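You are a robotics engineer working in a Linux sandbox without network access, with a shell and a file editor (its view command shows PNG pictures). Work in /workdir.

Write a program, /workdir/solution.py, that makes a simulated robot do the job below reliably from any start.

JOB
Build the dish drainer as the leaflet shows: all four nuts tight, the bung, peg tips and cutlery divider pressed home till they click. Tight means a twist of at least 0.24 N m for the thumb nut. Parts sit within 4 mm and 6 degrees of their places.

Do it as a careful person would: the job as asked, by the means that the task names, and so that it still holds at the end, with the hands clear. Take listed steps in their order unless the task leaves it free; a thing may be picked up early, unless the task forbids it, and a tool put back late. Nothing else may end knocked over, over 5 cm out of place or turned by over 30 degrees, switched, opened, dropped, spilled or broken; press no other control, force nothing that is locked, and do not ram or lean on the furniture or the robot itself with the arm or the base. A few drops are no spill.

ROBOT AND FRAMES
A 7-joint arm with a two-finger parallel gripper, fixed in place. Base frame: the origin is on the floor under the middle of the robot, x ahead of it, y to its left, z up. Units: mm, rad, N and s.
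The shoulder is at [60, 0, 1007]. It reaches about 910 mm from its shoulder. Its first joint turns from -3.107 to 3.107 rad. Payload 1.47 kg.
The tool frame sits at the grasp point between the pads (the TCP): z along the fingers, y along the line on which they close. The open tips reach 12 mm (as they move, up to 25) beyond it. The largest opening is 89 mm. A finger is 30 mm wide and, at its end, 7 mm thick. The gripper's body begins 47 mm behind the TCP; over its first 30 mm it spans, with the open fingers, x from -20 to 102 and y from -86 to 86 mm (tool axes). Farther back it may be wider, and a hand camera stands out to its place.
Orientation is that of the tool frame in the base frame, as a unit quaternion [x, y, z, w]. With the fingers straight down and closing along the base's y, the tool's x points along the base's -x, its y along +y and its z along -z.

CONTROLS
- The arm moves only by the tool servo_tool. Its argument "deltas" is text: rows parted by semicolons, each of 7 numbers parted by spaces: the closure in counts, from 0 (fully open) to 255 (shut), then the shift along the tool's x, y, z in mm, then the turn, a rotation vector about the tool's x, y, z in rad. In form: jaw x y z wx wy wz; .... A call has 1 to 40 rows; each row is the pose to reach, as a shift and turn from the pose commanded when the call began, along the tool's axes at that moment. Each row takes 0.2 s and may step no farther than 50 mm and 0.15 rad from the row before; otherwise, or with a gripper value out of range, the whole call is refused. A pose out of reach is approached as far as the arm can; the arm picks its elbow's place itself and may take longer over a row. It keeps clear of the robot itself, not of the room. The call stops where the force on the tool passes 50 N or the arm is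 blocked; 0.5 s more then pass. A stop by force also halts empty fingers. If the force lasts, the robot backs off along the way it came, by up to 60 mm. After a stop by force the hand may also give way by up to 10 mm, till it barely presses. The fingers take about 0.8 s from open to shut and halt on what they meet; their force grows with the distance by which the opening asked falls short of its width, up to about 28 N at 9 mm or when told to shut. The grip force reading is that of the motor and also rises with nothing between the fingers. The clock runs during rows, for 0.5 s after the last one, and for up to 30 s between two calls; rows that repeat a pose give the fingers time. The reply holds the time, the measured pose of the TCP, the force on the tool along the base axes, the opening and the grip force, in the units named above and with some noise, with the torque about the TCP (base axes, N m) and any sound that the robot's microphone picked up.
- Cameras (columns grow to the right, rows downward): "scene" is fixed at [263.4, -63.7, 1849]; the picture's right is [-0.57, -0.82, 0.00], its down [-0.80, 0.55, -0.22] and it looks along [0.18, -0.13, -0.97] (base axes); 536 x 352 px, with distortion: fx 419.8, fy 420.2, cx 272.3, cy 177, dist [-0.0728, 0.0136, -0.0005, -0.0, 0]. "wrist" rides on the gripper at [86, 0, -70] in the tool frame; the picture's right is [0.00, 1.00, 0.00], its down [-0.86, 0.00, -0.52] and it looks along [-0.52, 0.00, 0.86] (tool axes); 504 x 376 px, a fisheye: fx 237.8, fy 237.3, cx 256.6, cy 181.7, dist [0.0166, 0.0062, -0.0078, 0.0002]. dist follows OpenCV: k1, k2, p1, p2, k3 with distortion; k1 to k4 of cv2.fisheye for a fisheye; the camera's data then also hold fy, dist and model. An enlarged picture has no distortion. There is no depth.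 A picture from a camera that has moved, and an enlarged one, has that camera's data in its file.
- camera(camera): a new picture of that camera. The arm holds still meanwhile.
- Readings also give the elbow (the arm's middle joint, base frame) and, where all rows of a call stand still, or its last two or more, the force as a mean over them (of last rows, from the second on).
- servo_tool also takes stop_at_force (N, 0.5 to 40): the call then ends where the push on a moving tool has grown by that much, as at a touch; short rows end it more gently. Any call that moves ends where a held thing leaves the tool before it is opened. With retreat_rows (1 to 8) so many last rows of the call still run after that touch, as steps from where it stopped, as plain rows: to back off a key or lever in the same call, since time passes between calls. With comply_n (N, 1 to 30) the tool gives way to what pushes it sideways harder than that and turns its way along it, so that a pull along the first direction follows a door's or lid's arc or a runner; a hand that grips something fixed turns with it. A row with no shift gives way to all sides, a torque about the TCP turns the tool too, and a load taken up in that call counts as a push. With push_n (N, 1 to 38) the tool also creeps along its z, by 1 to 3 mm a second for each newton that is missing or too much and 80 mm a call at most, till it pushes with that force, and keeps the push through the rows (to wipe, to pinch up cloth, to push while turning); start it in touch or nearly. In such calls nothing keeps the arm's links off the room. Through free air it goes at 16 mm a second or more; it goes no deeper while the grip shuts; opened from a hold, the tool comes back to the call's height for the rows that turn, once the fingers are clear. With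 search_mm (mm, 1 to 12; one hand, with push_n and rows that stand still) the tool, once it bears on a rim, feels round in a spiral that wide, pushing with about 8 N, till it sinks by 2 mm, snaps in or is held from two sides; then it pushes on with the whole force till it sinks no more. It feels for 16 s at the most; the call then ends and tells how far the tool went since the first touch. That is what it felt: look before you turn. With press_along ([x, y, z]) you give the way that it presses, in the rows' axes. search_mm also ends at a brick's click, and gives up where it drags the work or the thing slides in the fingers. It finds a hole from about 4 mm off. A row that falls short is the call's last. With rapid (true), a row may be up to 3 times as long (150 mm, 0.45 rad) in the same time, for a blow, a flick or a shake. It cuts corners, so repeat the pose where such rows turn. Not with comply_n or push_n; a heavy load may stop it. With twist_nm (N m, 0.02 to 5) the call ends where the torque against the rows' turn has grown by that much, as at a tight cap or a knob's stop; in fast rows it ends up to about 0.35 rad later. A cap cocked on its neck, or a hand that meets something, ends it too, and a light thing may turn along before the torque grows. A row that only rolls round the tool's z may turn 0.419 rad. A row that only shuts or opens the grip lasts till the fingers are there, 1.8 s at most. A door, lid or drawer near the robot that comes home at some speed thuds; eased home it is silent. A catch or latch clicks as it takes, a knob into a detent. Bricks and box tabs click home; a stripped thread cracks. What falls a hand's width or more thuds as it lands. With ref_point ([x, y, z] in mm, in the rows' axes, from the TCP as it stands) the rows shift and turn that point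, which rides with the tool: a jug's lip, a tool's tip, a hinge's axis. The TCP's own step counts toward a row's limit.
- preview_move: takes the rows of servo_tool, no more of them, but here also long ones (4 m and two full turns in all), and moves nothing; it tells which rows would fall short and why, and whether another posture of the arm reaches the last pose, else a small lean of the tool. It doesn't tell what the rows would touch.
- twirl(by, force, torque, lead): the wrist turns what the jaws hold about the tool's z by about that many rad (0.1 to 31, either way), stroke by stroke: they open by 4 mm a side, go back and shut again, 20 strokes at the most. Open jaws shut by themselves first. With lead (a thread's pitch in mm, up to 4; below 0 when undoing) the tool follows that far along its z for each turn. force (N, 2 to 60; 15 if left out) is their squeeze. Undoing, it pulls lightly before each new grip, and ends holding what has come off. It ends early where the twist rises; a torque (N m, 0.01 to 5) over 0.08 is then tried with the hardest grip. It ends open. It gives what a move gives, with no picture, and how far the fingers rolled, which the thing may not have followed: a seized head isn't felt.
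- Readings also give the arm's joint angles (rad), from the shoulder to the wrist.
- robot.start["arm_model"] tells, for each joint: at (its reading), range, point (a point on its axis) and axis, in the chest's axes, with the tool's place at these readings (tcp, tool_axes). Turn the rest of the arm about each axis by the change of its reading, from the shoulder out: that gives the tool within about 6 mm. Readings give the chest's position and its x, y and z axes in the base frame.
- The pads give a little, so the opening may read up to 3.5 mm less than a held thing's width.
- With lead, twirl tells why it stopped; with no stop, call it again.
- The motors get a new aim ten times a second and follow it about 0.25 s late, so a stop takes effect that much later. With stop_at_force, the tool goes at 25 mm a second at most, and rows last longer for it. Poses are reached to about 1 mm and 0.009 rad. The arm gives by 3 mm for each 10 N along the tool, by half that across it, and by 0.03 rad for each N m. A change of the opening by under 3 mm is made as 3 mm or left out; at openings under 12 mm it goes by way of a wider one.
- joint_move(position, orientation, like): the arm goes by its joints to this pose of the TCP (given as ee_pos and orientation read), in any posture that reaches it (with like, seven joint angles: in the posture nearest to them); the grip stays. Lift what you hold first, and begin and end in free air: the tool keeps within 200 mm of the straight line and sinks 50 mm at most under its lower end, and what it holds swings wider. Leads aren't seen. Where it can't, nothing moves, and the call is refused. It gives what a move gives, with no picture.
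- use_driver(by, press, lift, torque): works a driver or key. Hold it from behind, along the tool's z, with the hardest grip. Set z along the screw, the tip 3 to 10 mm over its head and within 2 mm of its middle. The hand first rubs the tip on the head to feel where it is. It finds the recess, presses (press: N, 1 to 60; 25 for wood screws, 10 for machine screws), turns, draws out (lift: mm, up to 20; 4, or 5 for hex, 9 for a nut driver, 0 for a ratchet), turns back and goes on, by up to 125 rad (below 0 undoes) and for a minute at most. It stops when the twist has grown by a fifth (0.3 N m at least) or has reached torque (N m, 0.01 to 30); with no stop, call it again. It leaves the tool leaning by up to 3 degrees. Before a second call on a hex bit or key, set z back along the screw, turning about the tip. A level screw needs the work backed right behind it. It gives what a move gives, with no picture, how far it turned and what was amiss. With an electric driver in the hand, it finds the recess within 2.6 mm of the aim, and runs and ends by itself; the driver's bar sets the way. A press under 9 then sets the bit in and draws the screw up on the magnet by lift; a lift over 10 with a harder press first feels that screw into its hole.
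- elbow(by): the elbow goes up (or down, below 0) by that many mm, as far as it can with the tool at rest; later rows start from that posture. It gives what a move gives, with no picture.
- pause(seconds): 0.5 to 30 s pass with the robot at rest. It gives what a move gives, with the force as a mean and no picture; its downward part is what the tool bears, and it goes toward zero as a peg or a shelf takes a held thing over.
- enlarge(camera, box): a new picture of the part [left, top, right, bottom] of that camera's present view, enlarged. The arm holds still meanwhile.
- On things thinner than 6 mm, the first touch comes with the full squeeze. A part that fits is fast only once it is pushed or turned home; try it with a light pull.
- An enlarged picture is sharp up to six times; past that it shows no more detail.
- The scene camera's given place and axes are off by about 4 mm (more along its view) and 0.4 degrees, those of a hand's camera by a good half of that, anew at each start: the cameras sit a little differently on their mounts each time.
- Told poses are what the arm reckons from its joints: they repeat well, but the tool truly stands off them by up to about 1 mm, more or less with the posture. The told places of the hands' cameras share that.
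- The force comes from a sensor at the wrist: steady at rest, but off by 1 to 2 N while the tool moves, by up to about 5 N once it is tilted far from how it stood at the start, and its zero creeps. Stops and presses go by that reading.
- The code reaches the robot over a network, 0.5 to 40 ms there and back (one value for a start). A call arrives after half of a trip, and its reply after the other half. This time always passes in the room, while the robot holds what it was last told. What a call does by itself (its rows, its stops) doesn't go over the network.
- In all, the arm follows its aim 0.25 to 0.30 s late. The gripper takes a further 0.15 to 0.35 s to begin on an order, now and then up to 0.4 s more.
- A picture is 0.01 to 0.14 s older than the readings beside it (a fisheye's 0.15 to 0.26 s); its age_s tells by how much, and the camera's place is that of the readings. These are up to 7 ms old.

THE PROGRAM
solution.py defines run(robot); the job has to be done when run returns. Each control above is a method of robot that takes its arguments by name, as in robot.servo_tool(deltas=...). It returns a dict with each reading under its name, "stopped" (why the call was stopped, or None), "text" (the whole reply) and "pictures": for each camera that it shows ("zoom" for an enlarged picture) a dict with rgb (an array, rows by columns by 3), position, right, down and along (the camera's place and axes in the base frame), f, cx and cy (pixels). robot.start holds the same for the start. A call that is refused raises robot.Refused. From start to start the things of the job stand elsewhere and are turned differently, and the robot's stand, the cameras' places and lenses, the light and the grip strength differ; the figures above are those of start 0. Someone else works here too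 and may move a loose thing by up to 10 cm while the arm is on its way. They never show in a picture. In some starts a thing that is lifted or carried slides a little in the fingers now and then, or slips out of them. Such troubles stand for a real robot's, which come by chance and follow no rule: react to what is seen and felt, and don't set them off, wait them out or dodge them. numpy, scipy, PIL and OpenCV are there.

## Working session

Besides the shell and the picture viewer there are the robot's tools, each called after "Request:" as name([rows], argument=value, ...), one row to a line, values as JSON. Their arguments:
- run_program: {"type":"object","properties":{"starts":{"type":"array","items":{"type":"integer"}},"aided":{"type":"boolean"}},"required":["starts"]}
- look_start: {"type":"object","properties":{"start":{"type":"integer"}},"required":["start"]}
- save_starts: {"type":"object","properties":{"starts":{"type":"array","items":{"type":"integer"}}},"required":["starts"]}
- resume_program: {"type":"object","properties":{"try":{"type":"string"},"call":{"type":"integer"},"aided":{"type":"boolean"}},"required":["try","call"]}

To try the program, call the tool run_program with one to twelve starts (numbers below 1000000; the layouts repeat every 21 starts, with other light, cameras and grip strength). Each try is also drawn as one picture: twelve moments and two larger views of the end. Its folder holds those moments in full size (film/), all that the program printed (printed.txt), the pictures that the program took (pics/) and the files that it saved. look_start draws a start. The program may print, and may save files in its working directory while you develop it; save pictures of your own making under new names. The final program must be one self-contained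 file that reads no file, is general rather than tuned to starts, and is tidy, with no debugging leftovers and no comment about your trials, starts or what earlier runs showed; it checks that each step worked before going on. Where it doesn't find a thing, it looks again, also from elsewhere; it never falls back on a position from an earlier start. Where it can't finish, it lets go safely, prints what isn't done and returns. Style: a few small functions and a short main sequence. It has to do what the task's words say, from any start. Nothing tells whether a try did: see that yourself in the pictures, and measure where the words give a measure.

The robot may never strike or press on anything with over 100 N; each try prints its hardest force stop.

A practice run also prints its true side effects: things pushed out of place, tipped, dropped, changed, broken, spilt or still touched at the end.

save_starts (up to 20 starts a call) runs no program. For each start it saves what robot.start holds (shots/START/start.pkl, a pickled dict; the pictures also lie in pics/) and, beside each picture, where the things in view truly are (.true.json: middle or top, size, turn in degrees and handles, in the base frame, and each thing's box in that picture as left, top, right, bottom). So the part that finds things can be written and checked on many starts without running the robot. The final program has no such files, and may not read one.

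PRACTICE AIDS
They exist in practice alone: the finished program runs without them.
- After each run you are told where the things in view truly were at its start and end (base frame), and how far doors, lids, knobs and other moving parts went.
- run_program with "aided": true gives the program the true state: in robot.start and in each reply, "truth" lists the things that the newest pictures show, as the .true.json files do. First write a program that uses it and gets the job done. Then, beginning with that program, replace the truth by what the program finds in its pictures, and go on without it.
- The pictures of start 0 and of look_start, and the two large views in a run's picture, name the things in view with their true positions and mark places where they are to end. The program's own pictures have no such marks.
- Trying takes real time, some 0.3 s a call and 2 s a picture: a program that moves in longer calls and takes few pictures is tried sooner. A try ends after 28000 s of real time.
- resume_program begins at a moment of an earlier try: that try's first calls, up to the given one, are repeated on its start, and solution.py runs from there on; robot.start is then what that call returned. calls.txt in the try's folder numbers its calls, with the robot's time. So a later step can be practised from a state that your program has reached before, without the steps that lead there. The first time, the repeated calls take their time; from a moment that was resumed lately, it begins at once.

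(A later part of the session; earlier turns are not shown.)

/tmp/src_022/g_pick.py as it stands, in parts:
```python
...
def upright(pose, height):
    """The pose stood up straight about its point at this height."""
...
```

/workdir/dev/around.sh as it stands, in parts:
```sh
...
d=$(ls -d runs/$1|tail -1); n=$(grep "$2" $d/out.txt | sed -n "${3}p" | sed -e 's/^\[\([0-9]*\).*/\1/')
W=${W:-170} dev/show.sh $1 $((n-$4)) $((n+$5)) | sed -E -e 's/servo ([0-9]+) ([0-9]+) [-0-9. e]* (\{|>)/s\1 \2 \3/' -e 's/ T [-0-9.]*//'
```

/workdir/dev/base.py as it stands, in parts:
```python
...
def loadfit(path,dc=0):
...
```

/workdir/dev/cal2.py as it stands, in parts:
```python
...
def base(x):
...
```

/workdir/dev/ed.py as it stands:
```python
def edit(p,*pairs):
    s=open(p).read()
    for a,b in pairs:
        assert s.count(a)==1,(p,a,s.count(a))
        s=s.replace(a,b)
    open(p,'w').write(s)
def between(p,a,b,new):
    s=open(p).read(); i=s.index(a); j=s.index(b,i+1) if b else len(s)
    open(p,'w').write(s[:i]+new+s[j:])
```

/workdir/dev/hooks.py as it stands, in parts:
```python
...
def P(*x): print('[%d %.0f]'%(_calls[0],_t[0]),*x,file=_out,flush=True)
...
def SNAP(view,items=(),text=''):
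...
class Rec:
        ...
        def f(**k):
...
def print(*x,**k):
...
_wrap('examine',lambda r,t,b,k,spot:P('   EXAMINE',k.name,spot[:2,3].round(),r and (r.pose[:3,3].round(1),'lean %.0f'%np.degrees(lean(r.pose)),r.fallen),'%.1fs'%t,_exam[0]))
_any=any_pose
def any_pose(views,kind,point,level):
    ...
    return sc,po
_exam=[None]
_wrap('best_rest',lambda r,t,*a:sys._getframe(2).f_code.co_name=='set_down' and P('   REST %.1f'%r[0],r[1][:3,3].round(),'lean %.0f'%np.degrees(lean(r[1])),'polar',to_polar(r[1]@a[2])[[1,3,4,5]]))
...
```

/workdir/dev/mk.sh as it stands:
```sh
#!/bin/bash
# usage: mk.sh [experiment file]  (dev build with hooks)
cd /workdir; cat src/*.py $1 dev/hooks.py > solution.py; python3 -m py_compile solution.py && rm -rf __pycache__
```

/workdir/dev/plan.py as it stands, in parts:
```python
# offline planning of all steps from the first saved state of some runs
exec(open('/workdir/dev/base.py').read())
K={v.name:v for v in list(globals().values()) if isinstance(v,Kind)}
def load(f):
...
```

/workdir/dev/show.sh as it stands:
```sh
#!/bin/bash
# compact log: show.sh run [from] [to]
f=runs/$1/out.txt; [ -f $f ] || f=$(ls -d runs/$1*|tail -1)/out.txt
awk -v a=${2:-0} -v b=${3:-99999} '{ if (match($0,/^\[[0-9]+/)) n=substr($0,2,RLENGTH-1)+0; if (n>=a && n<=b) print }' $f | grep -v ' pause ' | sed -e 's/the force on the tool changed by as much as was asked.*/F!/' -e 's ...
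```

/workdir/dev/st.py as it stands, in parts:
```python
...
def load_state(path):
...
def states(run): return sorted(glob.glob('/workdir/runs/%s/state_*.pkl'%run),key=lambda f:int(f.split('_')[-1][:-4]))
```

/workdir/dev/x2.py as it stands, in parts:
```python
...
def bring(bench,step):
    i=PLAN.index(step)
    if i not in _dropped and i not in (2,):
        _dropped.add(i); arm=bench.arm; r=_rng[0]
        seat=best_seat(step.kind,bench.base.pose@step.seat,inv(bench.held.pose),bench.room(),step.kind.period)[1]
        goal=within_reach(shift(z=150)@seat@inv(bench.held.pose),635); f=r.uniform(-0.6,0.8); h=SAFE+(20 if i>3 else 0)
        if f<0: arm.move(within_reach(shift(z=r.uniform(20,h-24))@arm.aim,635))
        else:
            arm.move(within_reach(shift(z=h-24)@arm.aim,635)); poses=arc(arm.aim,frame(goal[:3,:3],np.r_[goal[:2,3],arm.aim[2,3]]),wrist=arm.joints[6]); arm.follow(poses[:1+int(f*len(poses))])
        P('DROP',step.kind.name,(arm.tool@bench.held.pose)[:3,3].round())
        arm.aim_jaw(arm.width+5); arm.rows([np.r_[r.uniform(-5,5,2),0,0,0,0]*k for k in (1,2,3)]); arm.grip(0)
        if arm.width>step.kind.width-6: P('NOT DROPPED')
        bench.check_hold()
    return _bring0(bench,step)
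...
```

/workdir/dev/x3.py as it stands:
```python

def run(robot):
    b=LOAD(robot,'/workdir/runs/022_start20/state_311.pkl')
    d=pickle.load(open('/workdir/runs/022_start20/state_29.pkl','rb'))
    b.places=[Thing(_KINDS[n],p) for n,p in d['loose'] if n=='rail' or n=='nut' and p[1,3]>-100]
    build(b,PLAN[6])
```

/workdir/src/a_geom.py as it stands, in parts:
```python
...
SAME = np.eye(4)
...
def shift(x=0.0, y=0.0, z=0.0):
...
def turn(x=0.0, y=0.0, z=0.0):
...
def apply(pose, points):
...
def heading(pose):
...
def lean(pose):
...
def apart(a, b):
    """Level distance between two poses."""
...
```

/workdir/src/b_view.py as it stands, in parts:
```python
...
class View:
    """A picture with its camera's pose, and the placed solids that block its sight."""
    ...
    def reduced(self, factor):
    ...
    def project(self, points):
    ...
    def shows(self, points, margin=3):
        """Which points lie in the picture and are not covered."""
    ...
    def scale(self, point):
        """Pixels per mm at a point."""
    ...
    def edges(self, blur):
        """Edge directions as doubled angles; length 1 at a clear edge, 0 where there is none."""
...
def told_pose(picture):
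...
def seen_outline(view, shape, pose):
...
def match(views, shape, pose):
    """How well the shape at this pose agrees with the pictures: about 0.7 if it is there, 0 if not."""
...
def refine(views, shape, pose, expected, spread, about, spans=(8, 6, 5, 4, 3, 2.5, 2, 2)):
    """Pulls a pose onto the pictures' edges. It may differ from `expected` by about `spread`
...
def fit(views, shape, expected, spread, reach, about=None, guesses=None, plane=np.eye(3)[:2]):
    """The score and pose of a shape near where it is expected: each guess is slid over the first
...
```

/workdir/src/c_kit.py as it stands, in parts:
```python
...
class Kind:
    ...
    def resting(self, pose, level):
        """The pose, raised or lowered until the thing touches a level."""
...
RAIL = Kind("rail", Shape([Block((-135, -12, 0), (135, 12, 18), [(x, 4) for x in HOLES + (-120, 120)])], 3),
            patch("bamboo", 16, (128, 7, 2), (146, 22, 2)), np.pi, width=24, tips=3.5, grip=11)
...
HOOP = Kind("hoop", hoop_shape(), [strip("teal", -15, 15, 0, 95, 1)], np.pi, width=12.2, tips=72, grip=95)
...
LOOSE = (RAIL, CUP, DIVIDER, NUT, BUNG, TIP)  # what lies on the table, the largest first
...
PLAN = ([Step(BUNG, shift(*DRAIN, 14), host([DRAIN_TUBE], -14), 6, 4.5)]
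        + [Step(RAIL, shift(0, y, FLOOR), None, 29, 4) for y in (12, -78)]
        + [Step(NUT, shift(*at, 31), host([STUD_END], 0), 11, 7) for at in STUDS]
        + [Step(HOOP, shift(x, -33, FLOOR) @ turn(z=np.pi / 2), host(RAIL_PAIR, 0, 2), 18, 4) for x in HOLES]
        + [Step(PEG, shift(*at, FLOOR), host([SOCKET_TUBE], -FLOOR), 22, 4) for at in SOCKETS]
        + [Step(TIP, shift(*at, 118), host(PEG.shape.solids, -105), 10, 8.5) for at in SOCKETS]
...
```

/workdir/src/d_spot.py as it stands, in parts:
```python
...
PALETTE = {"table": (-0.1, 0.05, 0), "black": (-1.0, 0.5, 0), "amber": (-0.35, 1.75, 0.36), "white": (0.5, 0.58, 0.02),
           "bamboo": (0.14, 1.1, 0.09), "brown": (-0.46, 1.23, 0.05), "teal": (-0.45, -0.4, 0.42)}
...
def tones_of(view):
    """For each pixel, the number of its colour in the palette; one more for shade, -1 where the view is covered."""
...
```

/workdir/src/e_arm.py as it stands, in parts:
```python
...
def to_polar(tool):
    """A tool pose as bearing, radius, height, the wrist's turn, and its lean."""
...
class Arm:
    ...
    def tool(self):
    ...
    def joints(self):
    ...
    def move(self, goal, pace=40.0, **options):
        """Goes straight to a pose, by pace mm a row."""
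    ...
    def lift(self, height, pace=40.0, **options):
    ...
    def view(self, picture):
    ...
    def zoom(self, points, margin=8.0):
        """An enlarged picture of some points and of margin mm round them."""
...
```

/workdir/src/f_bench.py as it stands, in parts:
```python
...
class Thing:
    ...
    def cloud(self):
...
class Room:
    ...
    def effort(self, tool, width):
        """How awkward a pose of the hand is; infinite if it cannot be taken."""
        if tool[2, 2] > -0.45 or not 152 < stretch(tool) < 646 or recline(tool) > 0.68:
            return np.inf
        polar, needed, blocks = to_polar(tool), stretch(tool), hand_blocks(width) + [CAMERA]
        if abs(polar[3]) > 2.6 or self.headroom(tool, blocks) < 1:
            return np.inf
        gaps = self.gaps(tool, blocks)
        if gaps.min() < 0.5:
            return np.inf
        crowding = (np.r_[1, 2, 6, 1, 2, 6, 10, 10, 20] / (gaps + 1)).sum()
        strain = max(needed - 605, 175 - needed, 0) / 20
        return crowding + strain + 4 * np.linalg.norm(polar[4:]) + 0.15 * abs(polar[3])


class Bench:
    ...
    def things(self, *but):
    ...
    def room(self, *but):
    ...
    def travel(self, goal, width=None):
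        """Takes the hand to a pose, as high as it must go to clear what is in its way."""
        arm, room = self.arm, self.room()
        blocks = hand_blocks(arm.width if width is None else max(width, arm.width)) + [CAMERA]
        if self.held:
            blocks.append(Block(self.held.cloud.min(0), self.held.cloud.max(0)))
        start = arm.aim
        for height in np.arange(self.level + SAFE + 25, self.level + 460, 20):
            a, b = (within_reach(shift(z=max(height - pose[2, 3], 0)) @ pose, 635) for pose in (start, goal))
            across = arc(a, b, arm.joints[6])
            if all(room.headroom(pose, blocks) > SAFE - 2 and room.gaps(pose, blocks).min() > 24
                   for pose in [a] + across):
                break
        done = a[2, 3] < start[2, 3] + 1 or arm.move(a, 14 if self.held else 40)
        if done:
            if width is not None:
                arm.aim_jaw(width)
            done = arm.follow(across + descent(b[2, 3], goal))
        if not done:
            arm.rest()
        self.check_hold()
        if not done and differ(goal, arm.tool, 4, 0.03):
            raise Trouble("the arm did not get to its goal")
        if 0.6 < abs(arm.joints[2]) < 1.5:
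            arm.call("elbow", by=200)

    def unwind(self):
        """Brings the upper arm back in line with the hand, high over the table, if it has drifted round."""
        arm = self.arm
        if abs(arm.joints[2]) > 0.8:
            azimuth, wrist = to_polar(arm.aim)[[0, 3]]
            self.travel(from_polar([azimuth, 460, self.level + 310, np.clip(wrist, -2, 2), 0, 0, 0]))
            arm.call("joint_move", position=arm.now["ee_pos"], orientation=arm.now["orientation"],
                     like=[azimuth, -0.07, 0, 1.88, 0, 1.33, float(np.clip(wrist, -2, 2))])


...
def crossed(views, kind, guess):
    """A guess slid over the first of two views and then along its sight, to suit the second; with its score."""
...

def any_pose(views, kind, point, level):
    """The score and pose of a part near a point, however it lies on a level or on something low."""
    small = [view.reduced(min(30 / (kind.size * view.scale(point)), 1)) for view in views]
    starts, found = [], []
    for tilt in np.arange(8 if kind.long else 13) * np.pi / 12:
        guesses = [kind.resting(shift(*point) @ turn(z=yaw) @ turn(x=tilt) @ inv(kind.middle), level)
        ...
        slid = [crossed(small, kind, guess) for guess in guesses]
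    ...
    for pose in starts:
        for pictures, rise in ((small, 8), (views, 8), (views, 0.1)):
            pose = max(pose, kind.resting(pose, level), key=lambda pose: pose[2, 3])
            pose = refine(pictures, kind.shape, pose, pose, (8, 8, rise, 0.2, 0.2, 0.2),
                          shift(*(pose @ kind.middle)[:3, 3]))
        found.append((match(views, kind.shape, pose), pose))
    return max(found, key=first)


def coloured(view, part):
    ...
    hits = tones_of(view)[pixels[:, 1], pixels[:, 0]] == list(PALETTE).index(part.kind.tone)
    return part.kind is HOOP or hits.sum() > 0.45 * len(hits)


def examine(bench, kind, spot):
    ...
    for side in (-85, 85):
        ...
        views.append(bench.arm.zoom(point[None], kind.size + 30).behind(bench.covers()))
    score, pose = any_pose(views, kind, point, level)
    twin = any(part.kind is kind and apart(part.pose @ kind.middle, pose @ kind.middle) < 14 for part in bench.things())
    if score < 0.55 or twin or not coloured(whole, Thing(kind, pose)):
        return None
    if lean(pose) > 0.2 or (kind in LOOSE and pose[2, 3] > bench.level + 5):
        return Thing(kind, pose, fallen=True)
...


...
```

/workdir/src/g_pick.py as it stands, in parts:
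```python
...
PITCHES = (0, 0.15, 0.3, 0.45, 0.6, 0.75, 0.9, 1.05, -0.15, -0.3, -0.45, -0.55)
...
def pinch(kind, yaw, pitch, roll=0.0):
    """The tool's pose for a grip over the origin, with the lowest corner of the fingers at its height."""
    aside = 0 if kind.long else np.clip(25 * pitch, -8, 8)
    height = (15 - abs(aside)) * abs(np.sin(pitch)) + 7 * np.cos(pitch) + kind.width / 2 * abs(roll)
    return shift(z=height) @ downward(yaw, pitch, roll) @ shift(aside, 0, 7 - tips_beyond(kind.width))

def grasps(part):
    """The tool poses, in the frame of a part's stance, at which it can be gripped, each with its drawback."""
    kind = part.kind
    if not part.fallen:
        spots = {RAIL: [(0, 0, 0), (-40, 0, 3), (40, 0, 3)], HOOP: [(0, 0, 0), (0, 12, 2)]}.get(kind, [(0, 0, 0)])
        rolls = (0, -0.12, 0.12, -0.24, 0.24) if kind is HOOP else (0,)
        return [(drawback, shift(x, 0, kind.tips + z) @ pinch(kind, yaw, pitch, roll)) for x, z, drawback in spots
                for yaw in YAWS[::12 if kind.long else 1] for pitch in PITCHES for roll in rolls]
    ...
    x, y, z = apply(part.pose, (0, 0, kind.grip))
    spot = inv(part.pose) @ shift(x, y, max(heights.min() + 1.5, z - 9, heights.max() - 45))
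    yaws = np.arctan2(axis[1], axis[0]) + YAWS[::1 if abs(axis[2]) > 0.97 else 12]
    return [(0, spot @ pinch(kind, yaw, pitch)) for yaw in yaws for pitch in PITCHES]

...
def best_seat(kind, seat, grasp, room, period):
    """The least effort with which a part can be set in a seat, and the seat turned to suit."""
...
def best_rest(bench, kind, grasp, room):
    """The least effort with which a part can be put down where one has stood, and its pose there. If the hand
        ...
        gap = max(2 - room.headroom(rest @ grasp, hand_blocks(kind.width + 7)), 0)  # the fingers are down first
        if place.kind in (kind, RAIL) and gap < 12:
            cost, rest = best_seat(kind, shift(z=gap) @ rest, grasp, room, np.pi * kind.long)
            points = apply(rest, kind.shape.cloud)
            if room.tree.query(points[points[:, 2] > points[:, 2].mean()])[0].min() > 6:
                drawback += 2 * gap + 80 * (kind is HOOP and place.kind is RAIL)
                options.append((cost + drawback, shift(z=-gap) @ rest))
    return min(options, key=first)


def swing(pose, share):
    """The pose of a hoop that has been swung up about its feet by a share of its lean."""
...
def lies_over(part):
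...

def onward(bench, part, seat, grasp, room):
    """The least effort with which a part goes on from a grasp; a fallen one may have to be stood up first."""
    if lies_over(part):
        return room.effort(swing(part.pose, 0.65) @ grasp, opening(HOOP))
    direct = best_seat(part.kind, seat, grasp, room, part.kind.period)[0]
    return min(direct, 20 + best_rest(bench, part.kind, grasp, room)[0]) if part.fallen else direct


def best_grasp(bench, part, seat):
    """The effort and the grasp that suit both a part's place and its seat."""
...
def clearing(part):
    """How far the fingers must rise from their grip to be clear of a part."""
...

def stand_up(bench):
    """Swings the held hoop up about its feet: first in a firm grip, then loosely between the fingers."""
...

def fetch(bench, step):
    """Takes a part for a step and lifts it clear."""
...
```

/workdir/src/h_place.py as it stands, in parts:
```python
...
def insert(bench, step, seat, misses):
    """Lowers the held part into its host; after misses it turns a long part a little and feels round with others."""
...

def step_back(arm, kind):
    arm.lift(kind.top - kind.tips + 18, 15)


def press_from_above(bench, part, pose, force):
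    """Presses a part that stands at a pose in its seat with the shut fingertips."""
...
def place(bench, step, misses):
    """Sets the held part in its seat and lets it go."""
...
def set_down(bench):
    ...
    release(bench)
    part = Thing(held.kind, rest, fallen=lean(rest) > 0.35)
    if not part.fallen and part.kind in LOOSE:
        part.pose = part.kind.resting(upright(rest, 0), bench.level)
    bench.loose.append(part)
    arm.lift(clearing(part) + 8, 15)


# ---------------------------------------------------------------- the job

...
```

View /tmp/t.png

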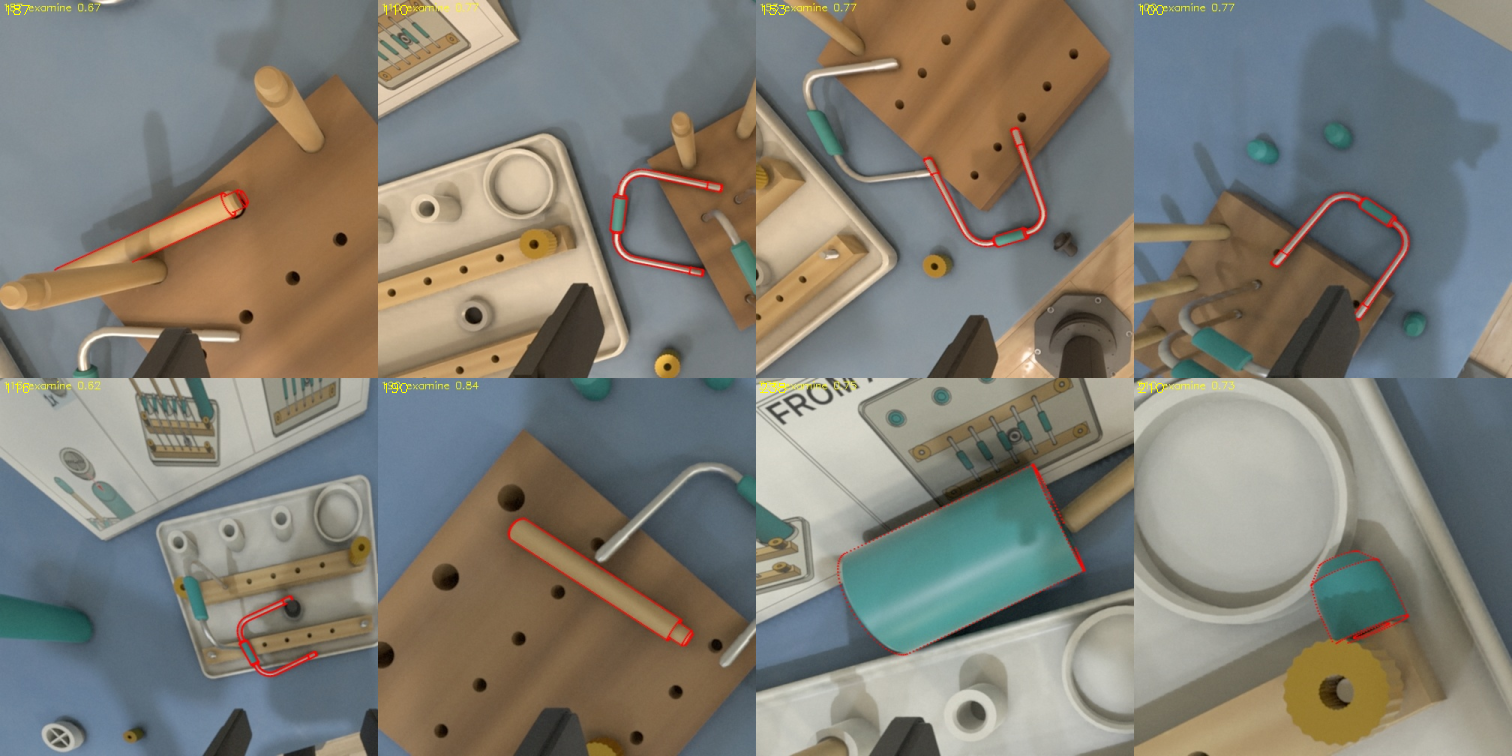

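```bash
cd /workdir; cat > /tmp/e.py <<'EOF'
import sys; sys.path.insert(0,'/workdir/dev')
from ed import *
G='/workdir/src/g_pick.py'; F='/workdir/src/f_bench.py'; H='/workdir/src/h_place.py'
between(G,'def swing(','def best_grasp','''def onward(bench, part, seat, grasp, room):
    """The least effort with which a part goes on from a grasp; a fallen one may be put down once more."""
    direct = best_seat(part.kind, seat, grasp, room, part.kind.period)[0]
    return min(direct, 30 + best_rest(bench, part.kind, grasp, room)[0]) if part.fallen else direct


''')
between(G,'def stand_up','def fetch','')
edit(G,('''    if lies_over(part):
        stand_up(bench)
''',''),
('''    kind = part.kind
    if not part.fallen:
        spots = {RAIL: [(0, 0, 0), (-40, 0, 3), (40, 0, 3)], HOOP: [(0, 0, 0), (0, 12, 2)]}.get(kind, [(0, 0, 0)])
        rolls = (0, -0.12, 0.12, -0.24, 0.24) if kind is HOOP else (0,)
''','''    kind = part.kind
    rolls = (0, -0.12, 0.12, -0.24, 0.24) if kind is HOOP else (0,)
    if not part.fallen:
        spots = {RAIL: [(0, 0, 0), (-40, 0, 3), (40, 0, 3)], HOOP: [(0, 0, 0), (0, 12, 2)]}.get(kind, [(0, 0, 0)])
'''),
('''    spot = inv(part.pose) @ shift(x, y, max(heights.min() + 1.5, z - 9, heights.max() - 45))
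''','''    spot = inv(part.pose) @ shift(x, y, max(heights.min() + 1.5, z - 9, min(heights.max() - 45, z)))
'''),
('''    return [(0, spot @ pinch(kind, yaw, pitch)) for yaw in yaws for pitch in PITCHES]''',
 '''    return [(0, spot @ pinch(kind, yaw, pitch, roll)) for yaw in yaws for pitch in PITCHES for roll in rolls]'''),
('''    height = (15 - abs(aside)) * abs(np.sin(pitch)) + 7 * np.cos(pitch) + kind.width / 2 * abs(roll)
''','''    height = (15 - abs(aside)) * abs(np.sin(pitch)) + 7 * np.cos(pitch) + (kind.width / 2 + 7) * abs(roll)
'''),
('''        if place.kind in (kind, RAIL) and gap < 12:
''','''        if gap < 12 and (place.kind is RAIL or place.kind is kind and (kind in LOOSE or lie is SAME)):
'''),
('''                drawback += 2 * gap + 80 * (kind is HOOP and place.kind is RAIL)
                options.append((cost + drawback, shift(z=-gap) @ rest))
''','''                topples = kind is HOOP and place.kind is RAIL and lie is SAME
                options.append((cost + drawback + 2 * gap + 150 * topples, shift(z=-gap) @ rest))
'''))
edit(F,("if tool[2, 2] > -0.45 or not 152","if tool[2, 2] > 0.05 or abs(tool[2, 0]) > 0.9 or not 152"),
('''        return crowding + strain + 4 * np.linalg.norm(polar[4:]) + 0.15 * abs(polar[3])
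''','''        slant = np.linalg.norm(polar[4:])
        return crowding + strain + 4 * slant + 2 * slant ** 4 + 0.15 * abs(polar[3])
'''),
('''def any_pose(views, kind, point, level):
    """The score and pose of a part near a point, however it lies on a level or on something low."""''',
'''def any_poses(views, kind, point, level):
    """Scores and poses for a part near a point, however it lies on a level or on something low."""'''),
('''        found.append((match(views, kind.shape, pose), pose))
    return max(found, key=first)
''','''        found.append((match(views, kind.shape, pose), pose))
    return found
'''),
('''    score, pose = any_pose(views, kind, point, level)
    twin = any(part.kind is kind and apart(part.pose @ kind.middle, pose @ kind.middle) < 14 for part in bench.things())
    if score < 0.55 or twin or not coloured(whole, Thing(kind, pose)):
''','''    known = [part.pose @ kind.middle for part in bench.things() if part.kind is kind]
    score, pose = max(((score * all(apart(pose @ kind.middle, other) > 14 for other in known), pose)
                       for score, pose in any_poses(views, kind, point, level)), key=first)
    if score < 0.55 or not coloured(whole, Thing(kind, pose)):
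'''))
edit(H,('''def step_back(arm, kind):
    arm.lift(kind.top - kind.tips + 18, 15)
''','''def step_back(arm, kind):
    if abs(arm.tool[2, 1]) > 0.3:
        arm.move(arm.aim @ shift(z=-30), 15)
    arm.lift(kind.top - kind.tips + 18, 15)
'''),
('''    part = Thing(held.kind, rest, fallen=lean(rest) > 0.35)
    if not part.fallen and part.kind in LOOSE:
        part.pose = part.kind.resting(upright(rest, 0), bench.level)
    bench.loose.append(part)
    arm.lift(clearing(part) + 8, 15)
''','''    part = Thing(held.kind, rest, fallen=lean(rest) > 0.35)
    if part.fallen:
        bench.lost = rest @ part.kind.middle
    else:
        part.pose = part.kind.resting(upright(rest, 0), bench.level) if part.kind in LOOSE else rest
        bench.loose.append(part)
    arm.lift(clearing(part) + 8, 15)
'''))
between('/workdir/dev/hooks.py','_any=any_pose','_exam=[None]','''_any=any_poses
def any_poses(views,kind,point,level):
    found=_any(views,kind,point,level); sc,po=max(found,key=first); _exam[0]=('%.2f'%sc,[SNAP(v,[(kind.shape,po)],'examine %.2f'%sc) for v in views])
    pickle.dump(([dict(rgb=v.rgb,focal=v.focal,centre=v.centre,lens=v.lens,pose=v.pose) for v in views],kind.name.upper(),shift(*point),po,_last[0]),open('fits/%03d.pkl'%_exam[0][1][0],'wb'))
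    return found
_col=coloured
def coloured(view,part):
    pixels = view.project(part.cloud[view.shows(part.cloud)]).round().astype(int)
    P('   COLOUR %s %.2f of %d'%(part.kind.name,(tones_of(view)[pixels[:, 1], pixels[:, 0]] == list(PALETTE).index(part.kind.tone)).sum()/max(len(pixels),1),len(pixels)))
    return _col(view,part)
''')
edit('/workdir/dev/x2.py',("wrist=arm.joints[6]","arm.joints[6]"))
EOF
python3 /tmp/e.py; cat > /tmp/t1.py <<'EOF'
import sys; sys.path.insert(0,'/workdir/dev')
from st import *
for run in ('022_start1','022_start3','022_start5','022_start9','022_start19'):
  S=states(run); b0=load_state(S[0]); o=[]
  for i in (7,8,9,10,11):
    b=load_state(S[i]); b.places=[t for t in b0.loose if t.kind is RAIL]
    p=Thing(HOOP,HOOP.resting(shift(*b.places[0].pose[:3,3])@turn(z=heading(b.places[0].pose)+1.57)@turn(x=1.54)@shift(z=-50),b.level),True)
    c,g=best_grasp(b,p,b.base.pose@PLAN[i].seat)
    c1,se=best_seat(HOOP,b.base.pose@PLAN[i].seat,g,b.room(p),np.pi) if g is not None else (0,0)
    o.append('none' if g is None else '%.0f/%.0f %s'%(c+200,c1,to_polar(se@g)[[4,5]]))
  print(run,o)
EOF
python3 /tmp/t1.py
```

```text
022_start1 ['17/13 [ 1.3  -0.01]', '17/13 [ 1.3  -0.01]', '17/13 [ 1.3  -0.01]', '17/13 [ 1.3  -0.01]', '17/13 [ 1.3  -0.01]']
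022_start3 ['17/13 [-1.3   0.01]', '19/16 [ 1.42 -0.  ]', '19/17 [ 1.42 -0.  ]', '20/18 [ 1.42 -0.  ]', '22/16 [1.42 0.01]']
022_start5 ['17/13 [-1.3   0.01]', '18/14 [ 1.3  -0.01]', '19/16 [ 1.3  -0.01]', '32/28 [ 1.42 -0.  ]', '26/20 [1.55 0.01]']
022_start9 ['17/13 [-1.3   0.01]', '17/13 [1.3  0.01]', '17/13 [1.3  0.01]', '17/13 [1.3  0.01]', '18/14 [1.3  0.01]']
022_start19 ['16/13 [1.3  0.01]', '16/13 [1.3  0.01]', '17/13 [1.3  0.01]', '17/13 [1.3  0.01]', '17/13 [1.3  0.01]']
```

```bash
cd /workdir; sed -i 's/for yaw in yaws for pitch in PITCHES for roll in rolls\]/for yaw in yaws for pitch in PITCHES for roll in rolls[:3]]/' src/g_pick.py; grep -n "rolls" src/g_pick.py; cat > dev/ev.sh <<'EOF'
#!/bin/bash
# compact event list of a run
grep -E 'PRINT|DROP|DONE|FAILED|EXAMINE|REST|COLOUR|TWIST|end$|Error' /workdir/runs/$1/out.txt | sed -e 's/trying again: //' -e 's/array//' -e 's/PRINT//' -e 's/  */ /g' | awk '/EXAMINE.*None.*0\.[0-4]/{n++; next} {if(n)print "   ("n" None)"; n=0; print}' | cut -c1-115
EOF
chmod +x dev/ev.sh; dev/mk.sh dev/x3.py
```

```text
21:    rolls = (0, -0.12, 0.12, -0.24, 0.24) if kind is HOOP else (0,)
25:                for yaw in YAWS[::12 if kind.long else 1] for pitch in PITCHES for roll in rolls]
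30:    return [(0, spot @ pinch(kind, yaw, pitch, roll)) for yaw in yaws for pitch in PITCHES for roll in rolls[:3]]
```

Request:
resume_program(try="022_start20", call=311)

```text
start 20: the program crashed; ended at 1184 s after 428 calls; force stops 0; side effects: none; picture: runs/026_start20/film.png
truly, at the start (base frame, mm): dish drainer base middle [473.0, -45.0, 761.0], turned -90.0 degrees; bamboo rail middle [488.0, 161.0, 749.0], turned 1.0 degrees; bamboo rail middle [505.0, 266.0, 749.0], turned -1.0 degrees; plate hoop middle [456.0, -329.0, 795.0], turned -91.0 degrees; plate hoop middle [455.0, -365.0, 795.0], turned -91.0 degrees; plate hoop middle [455.0, -401.0, 795.0], turned -91.0 degrees; plate hoop middle [454.0, -432.0, 795.0], turned -91.0 degrees; plate hoop middle [453.0, -472.0, 795.0], turned -91.0 degrees; glass peg middle [556.0, -340.0, 801.0], turned -91.0 degrees; glass peg middle [555.0, -400.0, 801.0], turned -91.0 degrees; glass peg middle [553.0, -460.0, 801.0], turned -91.0 degrees; cutlery cup middle [471.0, 346.0, 790.0], turned 164.0 degrees; drain bung middle [309.0, -94.0, 753.0], turned 101.0 degrees; thumb nut middle [306.0, -18.0, 748.0], turned -97.0 degrees; thumb nut middle [320.0, -244.0, 748.0], turned 147.0 degrees; thumb nut middle [434.0, -246.0, 748.0], turned 33.0 degrees
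truly, at the end (base frame, mm): dish drainer base middle [473.0, -45.0, 761.0], turned -90.0 degrees; bamboo rail middle [485.0, -45.0, 762.0], turned -90.0 degrees; bamboo rail middle [395.0, -45.0, 762.0], turned 90.0 degrees; plate hoop middle [456.0, -329.0, 795.0], turned -91.0 degrees; plate hoop middle [455.0, -365.0, 795.0], turned -91.0 degrees; plate hoop middle [455.0, -401.0, 795.0], turned -91.0 degrees; plate hoop middle [454.0, -432.0, 795.0], turned -91.0 degrees; plate hoop middle [453.0, -472.0, 795.0], turned -91.0 degrees; glass peg middle [556.0, -340.0, 801.0], turned -91.0 degrees; glass peg middle [555.0, -400.0, 801.0], turned -91.0 degrees; glass peg middle [553.0, -460.0, 801.0], turned -91.0 degrees; cutlery cup middle [471.0, 346.0, 790.0], turned 164.0 degrees; drain bung middle [440.0, -63.0, 767.0], turned 101.0 degrees; thumb nut middle [485.0, -165.0, 779.0], turned -115.0 degrees; thumb nut middle [484.0, 157.0, 753.0], turned 123.0 degrees; thumb nut middle [394.0, 75.0, 779.0], turned -43.0 degrees
trying again: the nut is not as it was
trying again: the nut does not go in as it is held
trying again: the nut is not as it was
trying again: the nut does not go in as it is held
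trying again: the nut is not as it was
trying again: the nut does not go in as it is held
trying again: the nut is not as it was
trying again: no nut is to be seen
trying again: the nut is not as it was
trying again: the nut is not as it was
trying again: the nut is not as it was
trying again: the nut is not as it was
trying again: the nut is not as it was
trying again: no nut is to be seen
trying again: the nut is not as it was
trying again: the nut is not as it was
trying again: the nut is not as it was
trying again: the nut is not as it was
trying again: the nut is not as it was
trying again: the nut is not as it was
Traceback (most recent call last):
  File "solution.py", line 1805, in run
    _scene[0]=robot.start.get('pictures',{}).get('scene'); _run2(robot)
                                                           ~~~~~^^^^^^^
  File "solution.py", line 1787, in run
    try: _run(Rec(robot))
         ~~~~^^^^^^^^^^^^
  File "solution.py", line 1739, in run
    build(b,PLAN[6])
    ~~~~~^^^^^^^^^^^
  File "solution.py", line 1816, in g
    r=f(*a,**k)
  File "solution.py", line 1711, in build
    raise Trouble(f"the {step.kind.name} could not be fitted")
<run_path>.Trouble: the nut could not be fitted
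```

```bash
cd /workdir; dev/ev.sh 026_start20 | head -32; grep -E "EXAMINE|fit sight NUT" runs/026_start20/out.txt | sed -E 's/ at .*//; s/.*\(.([0-9.]+)., (.*)\)$/EX \1 \2/' | head -22 | tr '\n' ';'
```

```text
[327 480] COLOUR nut 0.78 of 135
[327 480] EXAMINE nut [ 290. -230.] (([ 289. , -227.1, 756.1]), 'lean 178', True) 12.5s ('0.65', [3, 4])
[327 480] the nut is not as it was
[339 513] REST 49.8 [492. 161. 753.] lean 90 polar [471.63 -0.19 0. -0.56]
[347 528] the nut does not go in as it is held
[372 557] COLOUR nut 0.77 of 135
[372 557] EXAMINE nut [462. 151.] (([461.8, 149. , 756.3]), 'lean 178', True) 12.2s ('0.67', [17, 18])
[372 557] the nut is not as it was
[385 590] REST 46.8 [492. 161. 753.] lean 90 polar [471.18 -0.2 0. -0.52]
[393 605] the nut does not go in as it is held
[415 629] COLOUR nut 0.79 of 135
[415 629] EXAMINE nut [468. 147.] (([467. , 144.6, 756.3]), 'lean 177', True) 11.3s ('0.65', [31, 32])
[415 629] the nut is not as it was
[428 668] REST 44.6 [492. 161. 753.] lean 90 polar [470.75 -0.2 0. -0.47]
[438 688] the nut does not go in as it is held
   (1 None)
[460 712] the nut is not as it was
   (1 None)
[474 736] no nut is to be seen
[501 785] EXAMINE nut [483. 157.] None 12.2s ('0.55', [57, 58])
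[501 785] the nut is not as it was
[522 819] COLOUR nut 0.41 of 135
[522 819] EXAMINE nut [484. 157.] None 12.1s ('0.67', [63, 64])
[522 819] the nut is not as it was
[543 854] EXAMINE nut [481. 154.] None 11.4s ('0.52', [69, 70])
[543 854] the nut is not as it was
   (1 None)
[564 887] the nut is not as it was
   (1 None)
[585 922] the nut is not as it was
[599 948] EXAMINE nut [486. 160.] None 12.3s ('0.50', [85, 86])
[599 948] no nut is to be seen
[318 474]    fit sight NUT [2] 0.45;EX 0.65 [3, 4];[333 507]    fit sight NUT [6] 0.63;[363 549]    fit sight NUT [16] 0.48;EX 0.67 [17, 18];[378 583]    fit sight NUT [20] 0.62;[406 621]    fit sight NUT [30] 0.49;EX 0.65 [31, 32];[421 661]    fit sight NUT [34] 0.61;[451 704]    fit sight NUT [44] 0.30;EX 0.48 [45, 46];EX 0.43 [49, 50];[492 777]    fit sight NUT [56] 0.32;EX 0.55 [57, 58];[513 811]    fit sight NUT [62] 0.32;EX 0.67 [63, 64];[534 846]    fit sight NUT [68] 0.29;EX 0.52 [69, 70];[555 880]    fit sight NUT [74] 0.30;EX 0.49 [75, 76];[576 914]    fit sight NUT [80] 0.33;EX 0.49 [81, 82];
```

```bash
cd /workdir; f=runs/026_start20/fits; python3 dev/tile.py /tmp/t.png 4 0.75 $f/009.jpg $f/012.jpg $f/044.jpg $f/045.jpg $f/046.jpg $f/063.jpg $f/064.jpg $f/062.jpg; W=170 dev/show.sh 026_start20 339 347 | sed -E -e 's/servo ([0-9]+) ([0-9]+) [-0-9. e]* (\{|>)/s\1 \2 \3/' -e 's/ T [-0-9.]*//' | cut -c1-140
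```

```text
[339 513]    fit sight_held NUT [7] 0.60 at [ 289.33 -227.06  779.82] d [-0.35 -0.01  0.04] [-0.04  0.4   0.  ] 0.1s
[339 513]    fit sight_held NUT [8] 0.59 at [ 289.54 -227.07  778.69] d [-0.14 -0.02 -1.09] [-0.07  0.71  0.  ] 0.0s
[339 513]    fit sight_held NUT [9] 0.60 at [ 289.28 -227.06  780.01] d [-0.41 -0.01  0.24] [-0.06  0.54 -0.  ] 0.6s
[339 513]    REST 49.8 [492. 161. 753.] lean 90 polar [471.63  -0.19   0.    -0.56]
[340 516]    s9 255 > 278.7 -226.9 909.8 F 0.2 0.2 -0.9 w 26.0
[341 521]    s19 255 > 500.9 166.9 792.9 F 0.2 -0.9 -0.3 w 25.6
[343 522]    fit sight_held NUT [10] 0.49 at [492.09 161.46 783.61] d [-0.06 -0.02  0.29] [-0.09 -0.13 -0.  ] 0.1s
[343 522]    fit sight_held NUT [11] 0.51 at [492.15 161.48 783.65] d [ 0.01 -0.01  0.32] [-0.12 -0.29 -0.  ] 0.0s
[343 522]    fit sight_held NUT [12] 0.53 at [492.86 161.78 783.88] d [0.72 0.29 0.56] [-0.01 -0.16  0.  ] 0.6s
[344 524]    s1 255 > 501.3 166.7 784.9 F 0.1 -0.8 -0.5 w 25.6
[345 526]    s16 255 {'stop_at_force': 4} > 500.6 166.6 769.0 F 0.0 -0.9 0.4 w 25.6 stopped in row 10: F!
[346 527]    s1 148 > 500.6 166.7 769.0 F 0.3 -0.8 0.1 w 37.6
[347 528]    s3 148 > 500.8 165.6 812.5 F 0.3 -0.8 0.2 w 37.6
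[347 528] PRINT trying again: the nut does not go in as it is held
```

View /tmp/t.png

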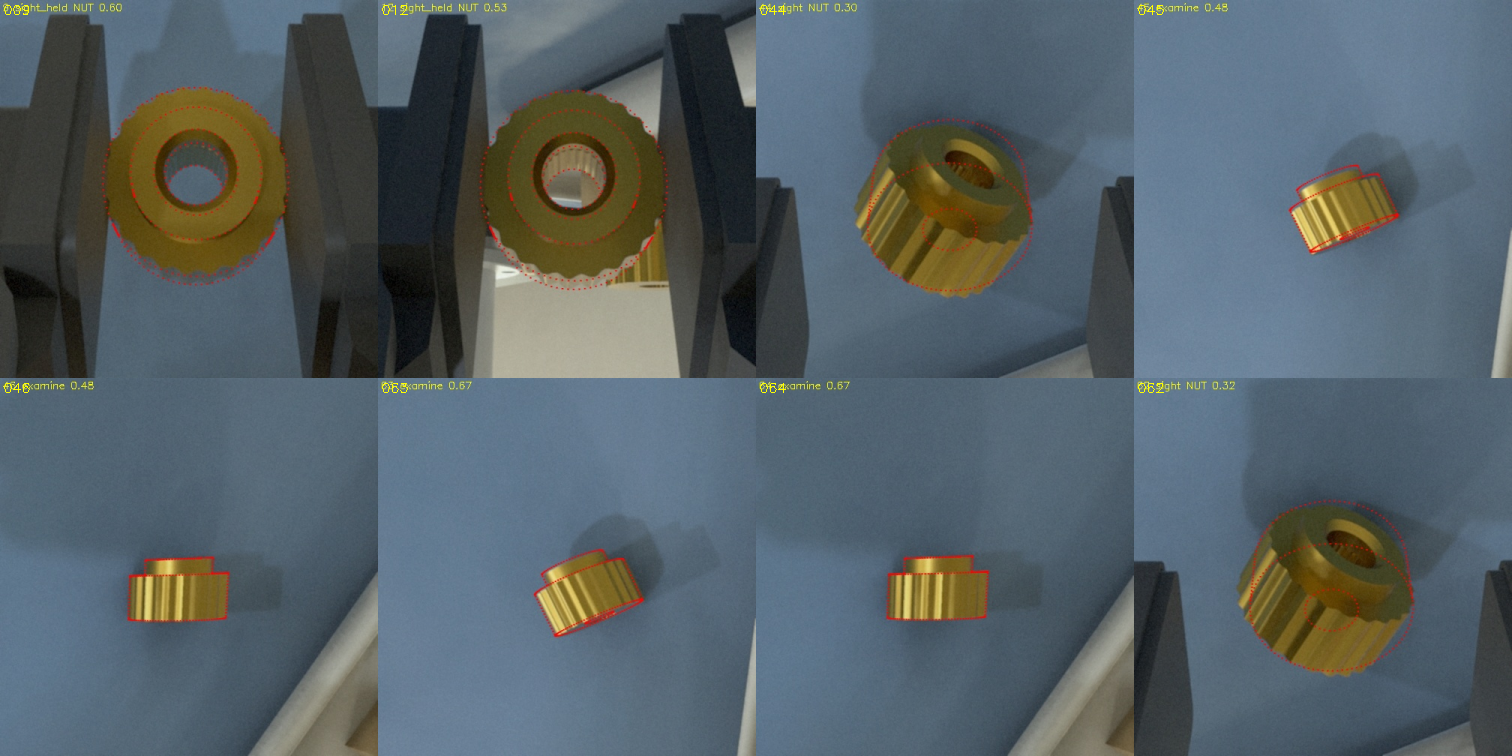

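```bash
cd /workdir; cat > /tmp/e.py <<'EOF'
import sys; sys.path.insert(0,'/workdir/dev')
from ed import *
F='/workdir/src/f_bench.py'
edit(F,('''        for pictures, rise in ((small, 8), (views, 8), (views, 0.1)):
            pose = max(pose, kind.resting(pose, level), key=lambda pose: pose[2, 3])
            pose = refine(pictures, kind.shape, pose, pose, (8, 8, rise, 0.2, 0.2, 0.2),
                          shift(*(pose @ kind.middle)[:3, 3]))
        found.append((match(views, kind.shape, pose), pose))
''','''        for pictures in (small, views):
            pose = refine(pictures, kind.shape, pose, pose, (8, 8, 8, 0.2, 0.2, 0.2), pose @ kind.middle)
            pose = max(pose, kind.resting(pose, level), key=lambda pose: pose[2, 3])
        fits = [fit([view], kind.shape, pose, (2, 2, 0, 0, 0, 0), 2.5, shift(*point)) for view in views]
        found.append((np.mean([score for score, _ in fits]), pose))
'''))
EOF
python3 /tmp/e.py; cat > /tmp/t1.py <<'EOF'
import sys; sys.path.insert(0,'/workdir/dev')
from base import *
from multiprocessing import Pool
from PIL import Image
def whole(run,v):
    best=None
    for j in glob.glob('/workdir/runs/%s/pics/*wrist.json'%run):
        d=json.load(open(j)); e=np.linalg.norm(np.array(d['position'])-v.eye)
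        if best is None or e<best[0]: best=(e,j,d)
    e,j,d=best; d['rgb']=np.array(Image.open(j[:-5]+'.png').convert('RGB')); w=View(d,told_pose(d)); return w,e
def one(n):
    views,kind,spot,pose,tool=loadfit('/workdir/runs/%s.pkl'%n.replace('/','/fits/'))
    for v in views: v.covers=[]
    point=spot[:3,3]; t=time.time(); f=any_poses(views,kind,point,point[2]-10); s,p=max(f,key=first)
    o=max([x for x in f if abs(lean(x[1])-lean(p))>0.5],key=first)
    return '%s %s %.2f %s lean %.0f dir %.0f | other %.2f lean %.0f  %.0fs'%(n,kind.name,s,(p@kind.middle)[:3,3],np.degrees(lean(p)),np.degrees(np.arctan2(p[1,2],p[0,2])),o[0],np.degrees(lean(o[1])),time.time()-t)
for l in Pool(2).imap(one,['026_start20/003','026_start20/045','026_start20/049','026_start20/069','025_start33/013','025_start21/014','025_start21/034','025_start23/041','025_start21/016','025_start21/078','025_start33/096','025_start26/059','025_start26/210','025_start26/013']): print(l,flush=True)
EOF
python3 /tmp/t1.py; ls runs/025_start21/pics | wc -l;  ls runs/025_start21/pics | head -30 | tr '\n' ' '
```

```text
026_start20/003 nut 0.80 [ 289.33 -227.06  748.05] lean 1 dir 132 | other 0.73 lean 179  17s
026_start20/045 nut 0.72 [484.96 157.71 752.69] lean 90 dir -147 | other 0.30 lean 149  16s
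026_start20/049 nut 0.73 [485.11 157.69 752.68] lean 90 dir -147 | other 0.29 lean 134  13s
026_start20/069 nut 0.73 [485.16 158.01 752.76] lean 91 dir -147 | other 0.32 lean 144  12s
025_start33/013 bung 0.76 [498.78  32.14 752.48] lean 111 dir -135 | other 0.34 lean 44  18s
025_start21/014 bung 0.46 [296.69  33.21 764.1 ] lean 119 dir -112 | other 0.37 lean 49  17s
025_start21/034 bung 0.58 [ 619.85 -207.84  766.27] lean 1 dir 66 | other 0.51 lean 155  17s
025_start23/041 bung 0.56 [ 528.69 -199.11  772.5 ] lean 3 dir 89 | other 0.53 lean 157  20s
025_start21/016 bung 0.52 [296.92  32.51 765.03] lean 118 dir -111 | other 0.46 lean 45  19s
025_start21/078 bung 0.43 [ 290.58 -130.79  753.51] lean 176 dir -167 | other 0.42 lean 147  20s
025_start33/096 nut 0.70 [329.02 326.   754.42] lean 91 dir -127 | other 0.35 lean 169  14s
025_start26/059 nut 0.85 [428.55 384.42 761.06] lean 0 dir -29 | other 0.49 lean 179  12s
025_start26/210 tip 0.71 [642.87 216.74 764.1 ] lean 86 dir 36 | other 0.45 lean 22  9s
025_start26/013 bung 0.78 [450.88 131.47 750.82] lean 110 dir -89 | other 0.38 lean 27  13s
686
000_scene.json 000_scene.png 000_wrist.json 000_wrist.png 004_wrist.json 004_wrist.png 007_wrist.json 007_wrist.png 011_wrist.json 011_wrist.png 016_wrist.json 016_wrist.png 020_wrist.json 020_wrist.png 024_wrist.json 024_wrist.png 027_wrist.json 027_wrist.png 031_wrist.json 031_wrist.png 040_wrist.json 040_wrist.png 044_zoom.json 044_zoom.png 057_wrist.json 057_wrist.png 061_wrist.json 061_wrist.png 064_wrist.json 064_wrist.png 
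```

```bash
cd /workdir; cat > /tmp/e.py <<'EOF'
import sys; sys.path.insert(0,'/workdir/dev')
from ed import *
F='/workdir/src/f_bench.py'
between(F,'def any_poses','def coloured','''def any_poses(views, kind, point, level):
    """Likely poses of a part near a point, however it lies; first those that account for most edges."""
    small = [view.reduced(min(30 / (kind.size * view.scale(point)), 1)) for view in views]
    starts, found = [], []
    for tilt in np.arange(8 if kind.long else 13) * np.pi / 12:
        guesses = [kind.resting(shift(*point) @ turn(z=yaw) @ turn(x=tilt) @ inv(kind.middle), level)
                   for yaw in np.arange(0, 2 * np.pi, 0.16 / max(np.sin(tilt), kind.long, 0.01))]
        slid = [crossed(small, kind, guess) for guess in guesses]
        best = max(slid, key=first)[1]
        starts += [best, max(slid, key=lambda entry: entry[0] - entry[1][:3, 0] @ best[:3, 0])[1]]
    for pose in starts:
        for pictures in (small, views):
            pose = refine(pictures, kind.shape, pose, pose, (8, 8, 8, 0.2, 0.2, 0.2), pose @ kind.middle)
            pose = max(pose, kind.resting(pose, level), key=lambda pose: pose[2, 3])
        score = np.mean([fit([view], kind.shape, pose, (2, 2, 0, 0, 0, 0), 2.5, shift(*point))[0] for view in views])
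        if score > 0.58:
            found.append(((score - 0.4) * len(seen_outline(views[0], kind.shape, pose)[0]), pose))
    return [pose for _, pose in sorted(found, key=first, reverse=True)]


''')
between(F,'    known = [part.pose @ kind.middle','    if lean(pose) > 0.2 or','''    known = [part.pose @ kind.middle for part in bench.things() if part.kind is kind]
    poses = [pose for pose in any_poses(views, kind, point, level)
             if all(apart(pose @ kind.middle, other) > 14 for other in known)]
    if not poses or not coloured(whole, Thing(kind, poses[0])):
        return None
    pose = poses[0]
''')
edit(F,("hits.sum() > 0.45 * len(hits)","hits.sum() > 0.33 * len(hits)"))
edit('/workdir/dev/hooks.py',("sc,po=max(found,key=first); _exam","po=found[0] if found else shift(*point); sc=match(views,kind.shape,po); _exam"))
EOF
python3 /tmp/e.py; python3 - <<'EOF'
s=open('/tmp/t1.py').read()
a=s.index('    point=spot'); b=s.index('for l in Pool')
s=s[:a]+'''    point=spot[:3,3]; t=time.time(); f=any_poses(views,kind,point,point[2]-10); p=f[0] if f else pose
    w,e=whole(n.split('/')[0],views[1]); c=apply(p,kind.shape.cloud); px=w.project(c).round().astype(int); sh=(tones_of(w)[px[:,1],px[:,0]]==list(PALETTE).index(kind.tone)).mean()
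    return '%s %s n=%d %s lean %.0f colour %.2f (%.0f) %.0fs'%(n,kind.name,len(f),(p@kind.middle)[:3,3],np.degrees(lean(p)),sh,e,time.time()-t)
'''+s[b:].replace("'026_start20/049','026_start20/069',","'026_start20/017','025_start21/067','025_start23/032','025_start23/065','025_start26/081','025_start26/190','025_start26/238','025_start26/035',")
s=s.replace("w=View(d,told_pose(d))","w=View(d,told_pose(d)); w.pose=v.pose.copy(); w.pose[:3,:3]=fix(run,v)@told_pose(d)[:3,:3]; w.eye=v.eye")
s=s.replace("def whole","""def fix(run,v):
    c=[json.load(open(j)) for j in glob.glob('/workdir/runs/%s/pics/*zoom.json'%run)]
    d=min(c,key=lambda d:np.linalg.norm(np.array(d['position'])-v.eye)+300*np.linalg.norm(np.array(d['along'])-v.pose[:3,2]))
    return v.pose[:3,:3]@told_pose(d)[:3,:3].T
def whole""")
open('/tmp/t1.py','w').write(s)
EOF
python3 /tmp/t1.py
```

```text
026_start20/003 nut n=11 [ 289.27 -227.04  748.07] lean 179 colour 0.78 (3) 18s
026_start20/045 nut n=3 [484.96 157.71 752.69] lean 90 colour 0.36 (1) 18s
026_start20/017 nut n=10 [461.99 149.19 748.27] lean 179 colour 0.76 (2) 15s
025_start21/067 bung n=3 [624.65 -57.69 766.29] lean 2 colour 0.46 (5) 17s
025_start23/032 bung n=0 [ 607.25 -173.66  766.2 ] lean 0 colour 0.40 (3) 18s
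025_start23/065 bung n=0 [ 545.98 -124.71  768.18] lean 160 colour 0.30 (3) 17s
025_start26/081 nut n=4 [621.19   1.94 769.6 ] lean 0 colour 0.82 (2) 14s
025_start26/190 peg n=7 [720.98 -15.87 768.57] lean 90 colour 0.70 (2) 27s
025_start26/238 cup n=4 [680.27 351.62 768.51] lean 90 colour 0.70 (1) 18s
025_start26/035 rail n=13 [502.38 330.94 766.9 ] lean 4 colour 0.74 (2) 9s
025_start33/013 bung n=2 [498.79  32.14 752.48] lean 111 colour 0.86 (2) 17s
025_start21/014 bung n=0 [313.49  50.29 755.81] lean 26 colour 0.29 (5) 16s
025_start21/034 bung n=0 [ 620.57 -207.49  766.95] lean 173 colour 0.31 (5) 17s
025_start23/041 bung n=0 [ 528.73 -199.    772.52] lean 2 colour 0.41 (4) 17s
025_start21/016 bung n=0 [315.5   51.82 754.1 ] lean 6 colour 0.18 (5) 19s
025_start21/078 bung n=0 [ 287.05 -126.5   756.1 ] lean 140 colour 0.43 (5) 19s
025_start33/096 nut n=3 [329.02 326.   754.42] lean 91 colour 0.42 (2) 14s
025_start26/059 nut n=7 [428.55 384.42 761.06] lean 0 colour 0.80 (1) 12s
025_start26/210 tip n=1 [642.87 216.74 764.1 ] lean 86 colour 0.58 (1) 9s
025_start26/013 bung n=3 [450.88 131.47 750.82] lean 110 colour 0.93 (2) 12s
```

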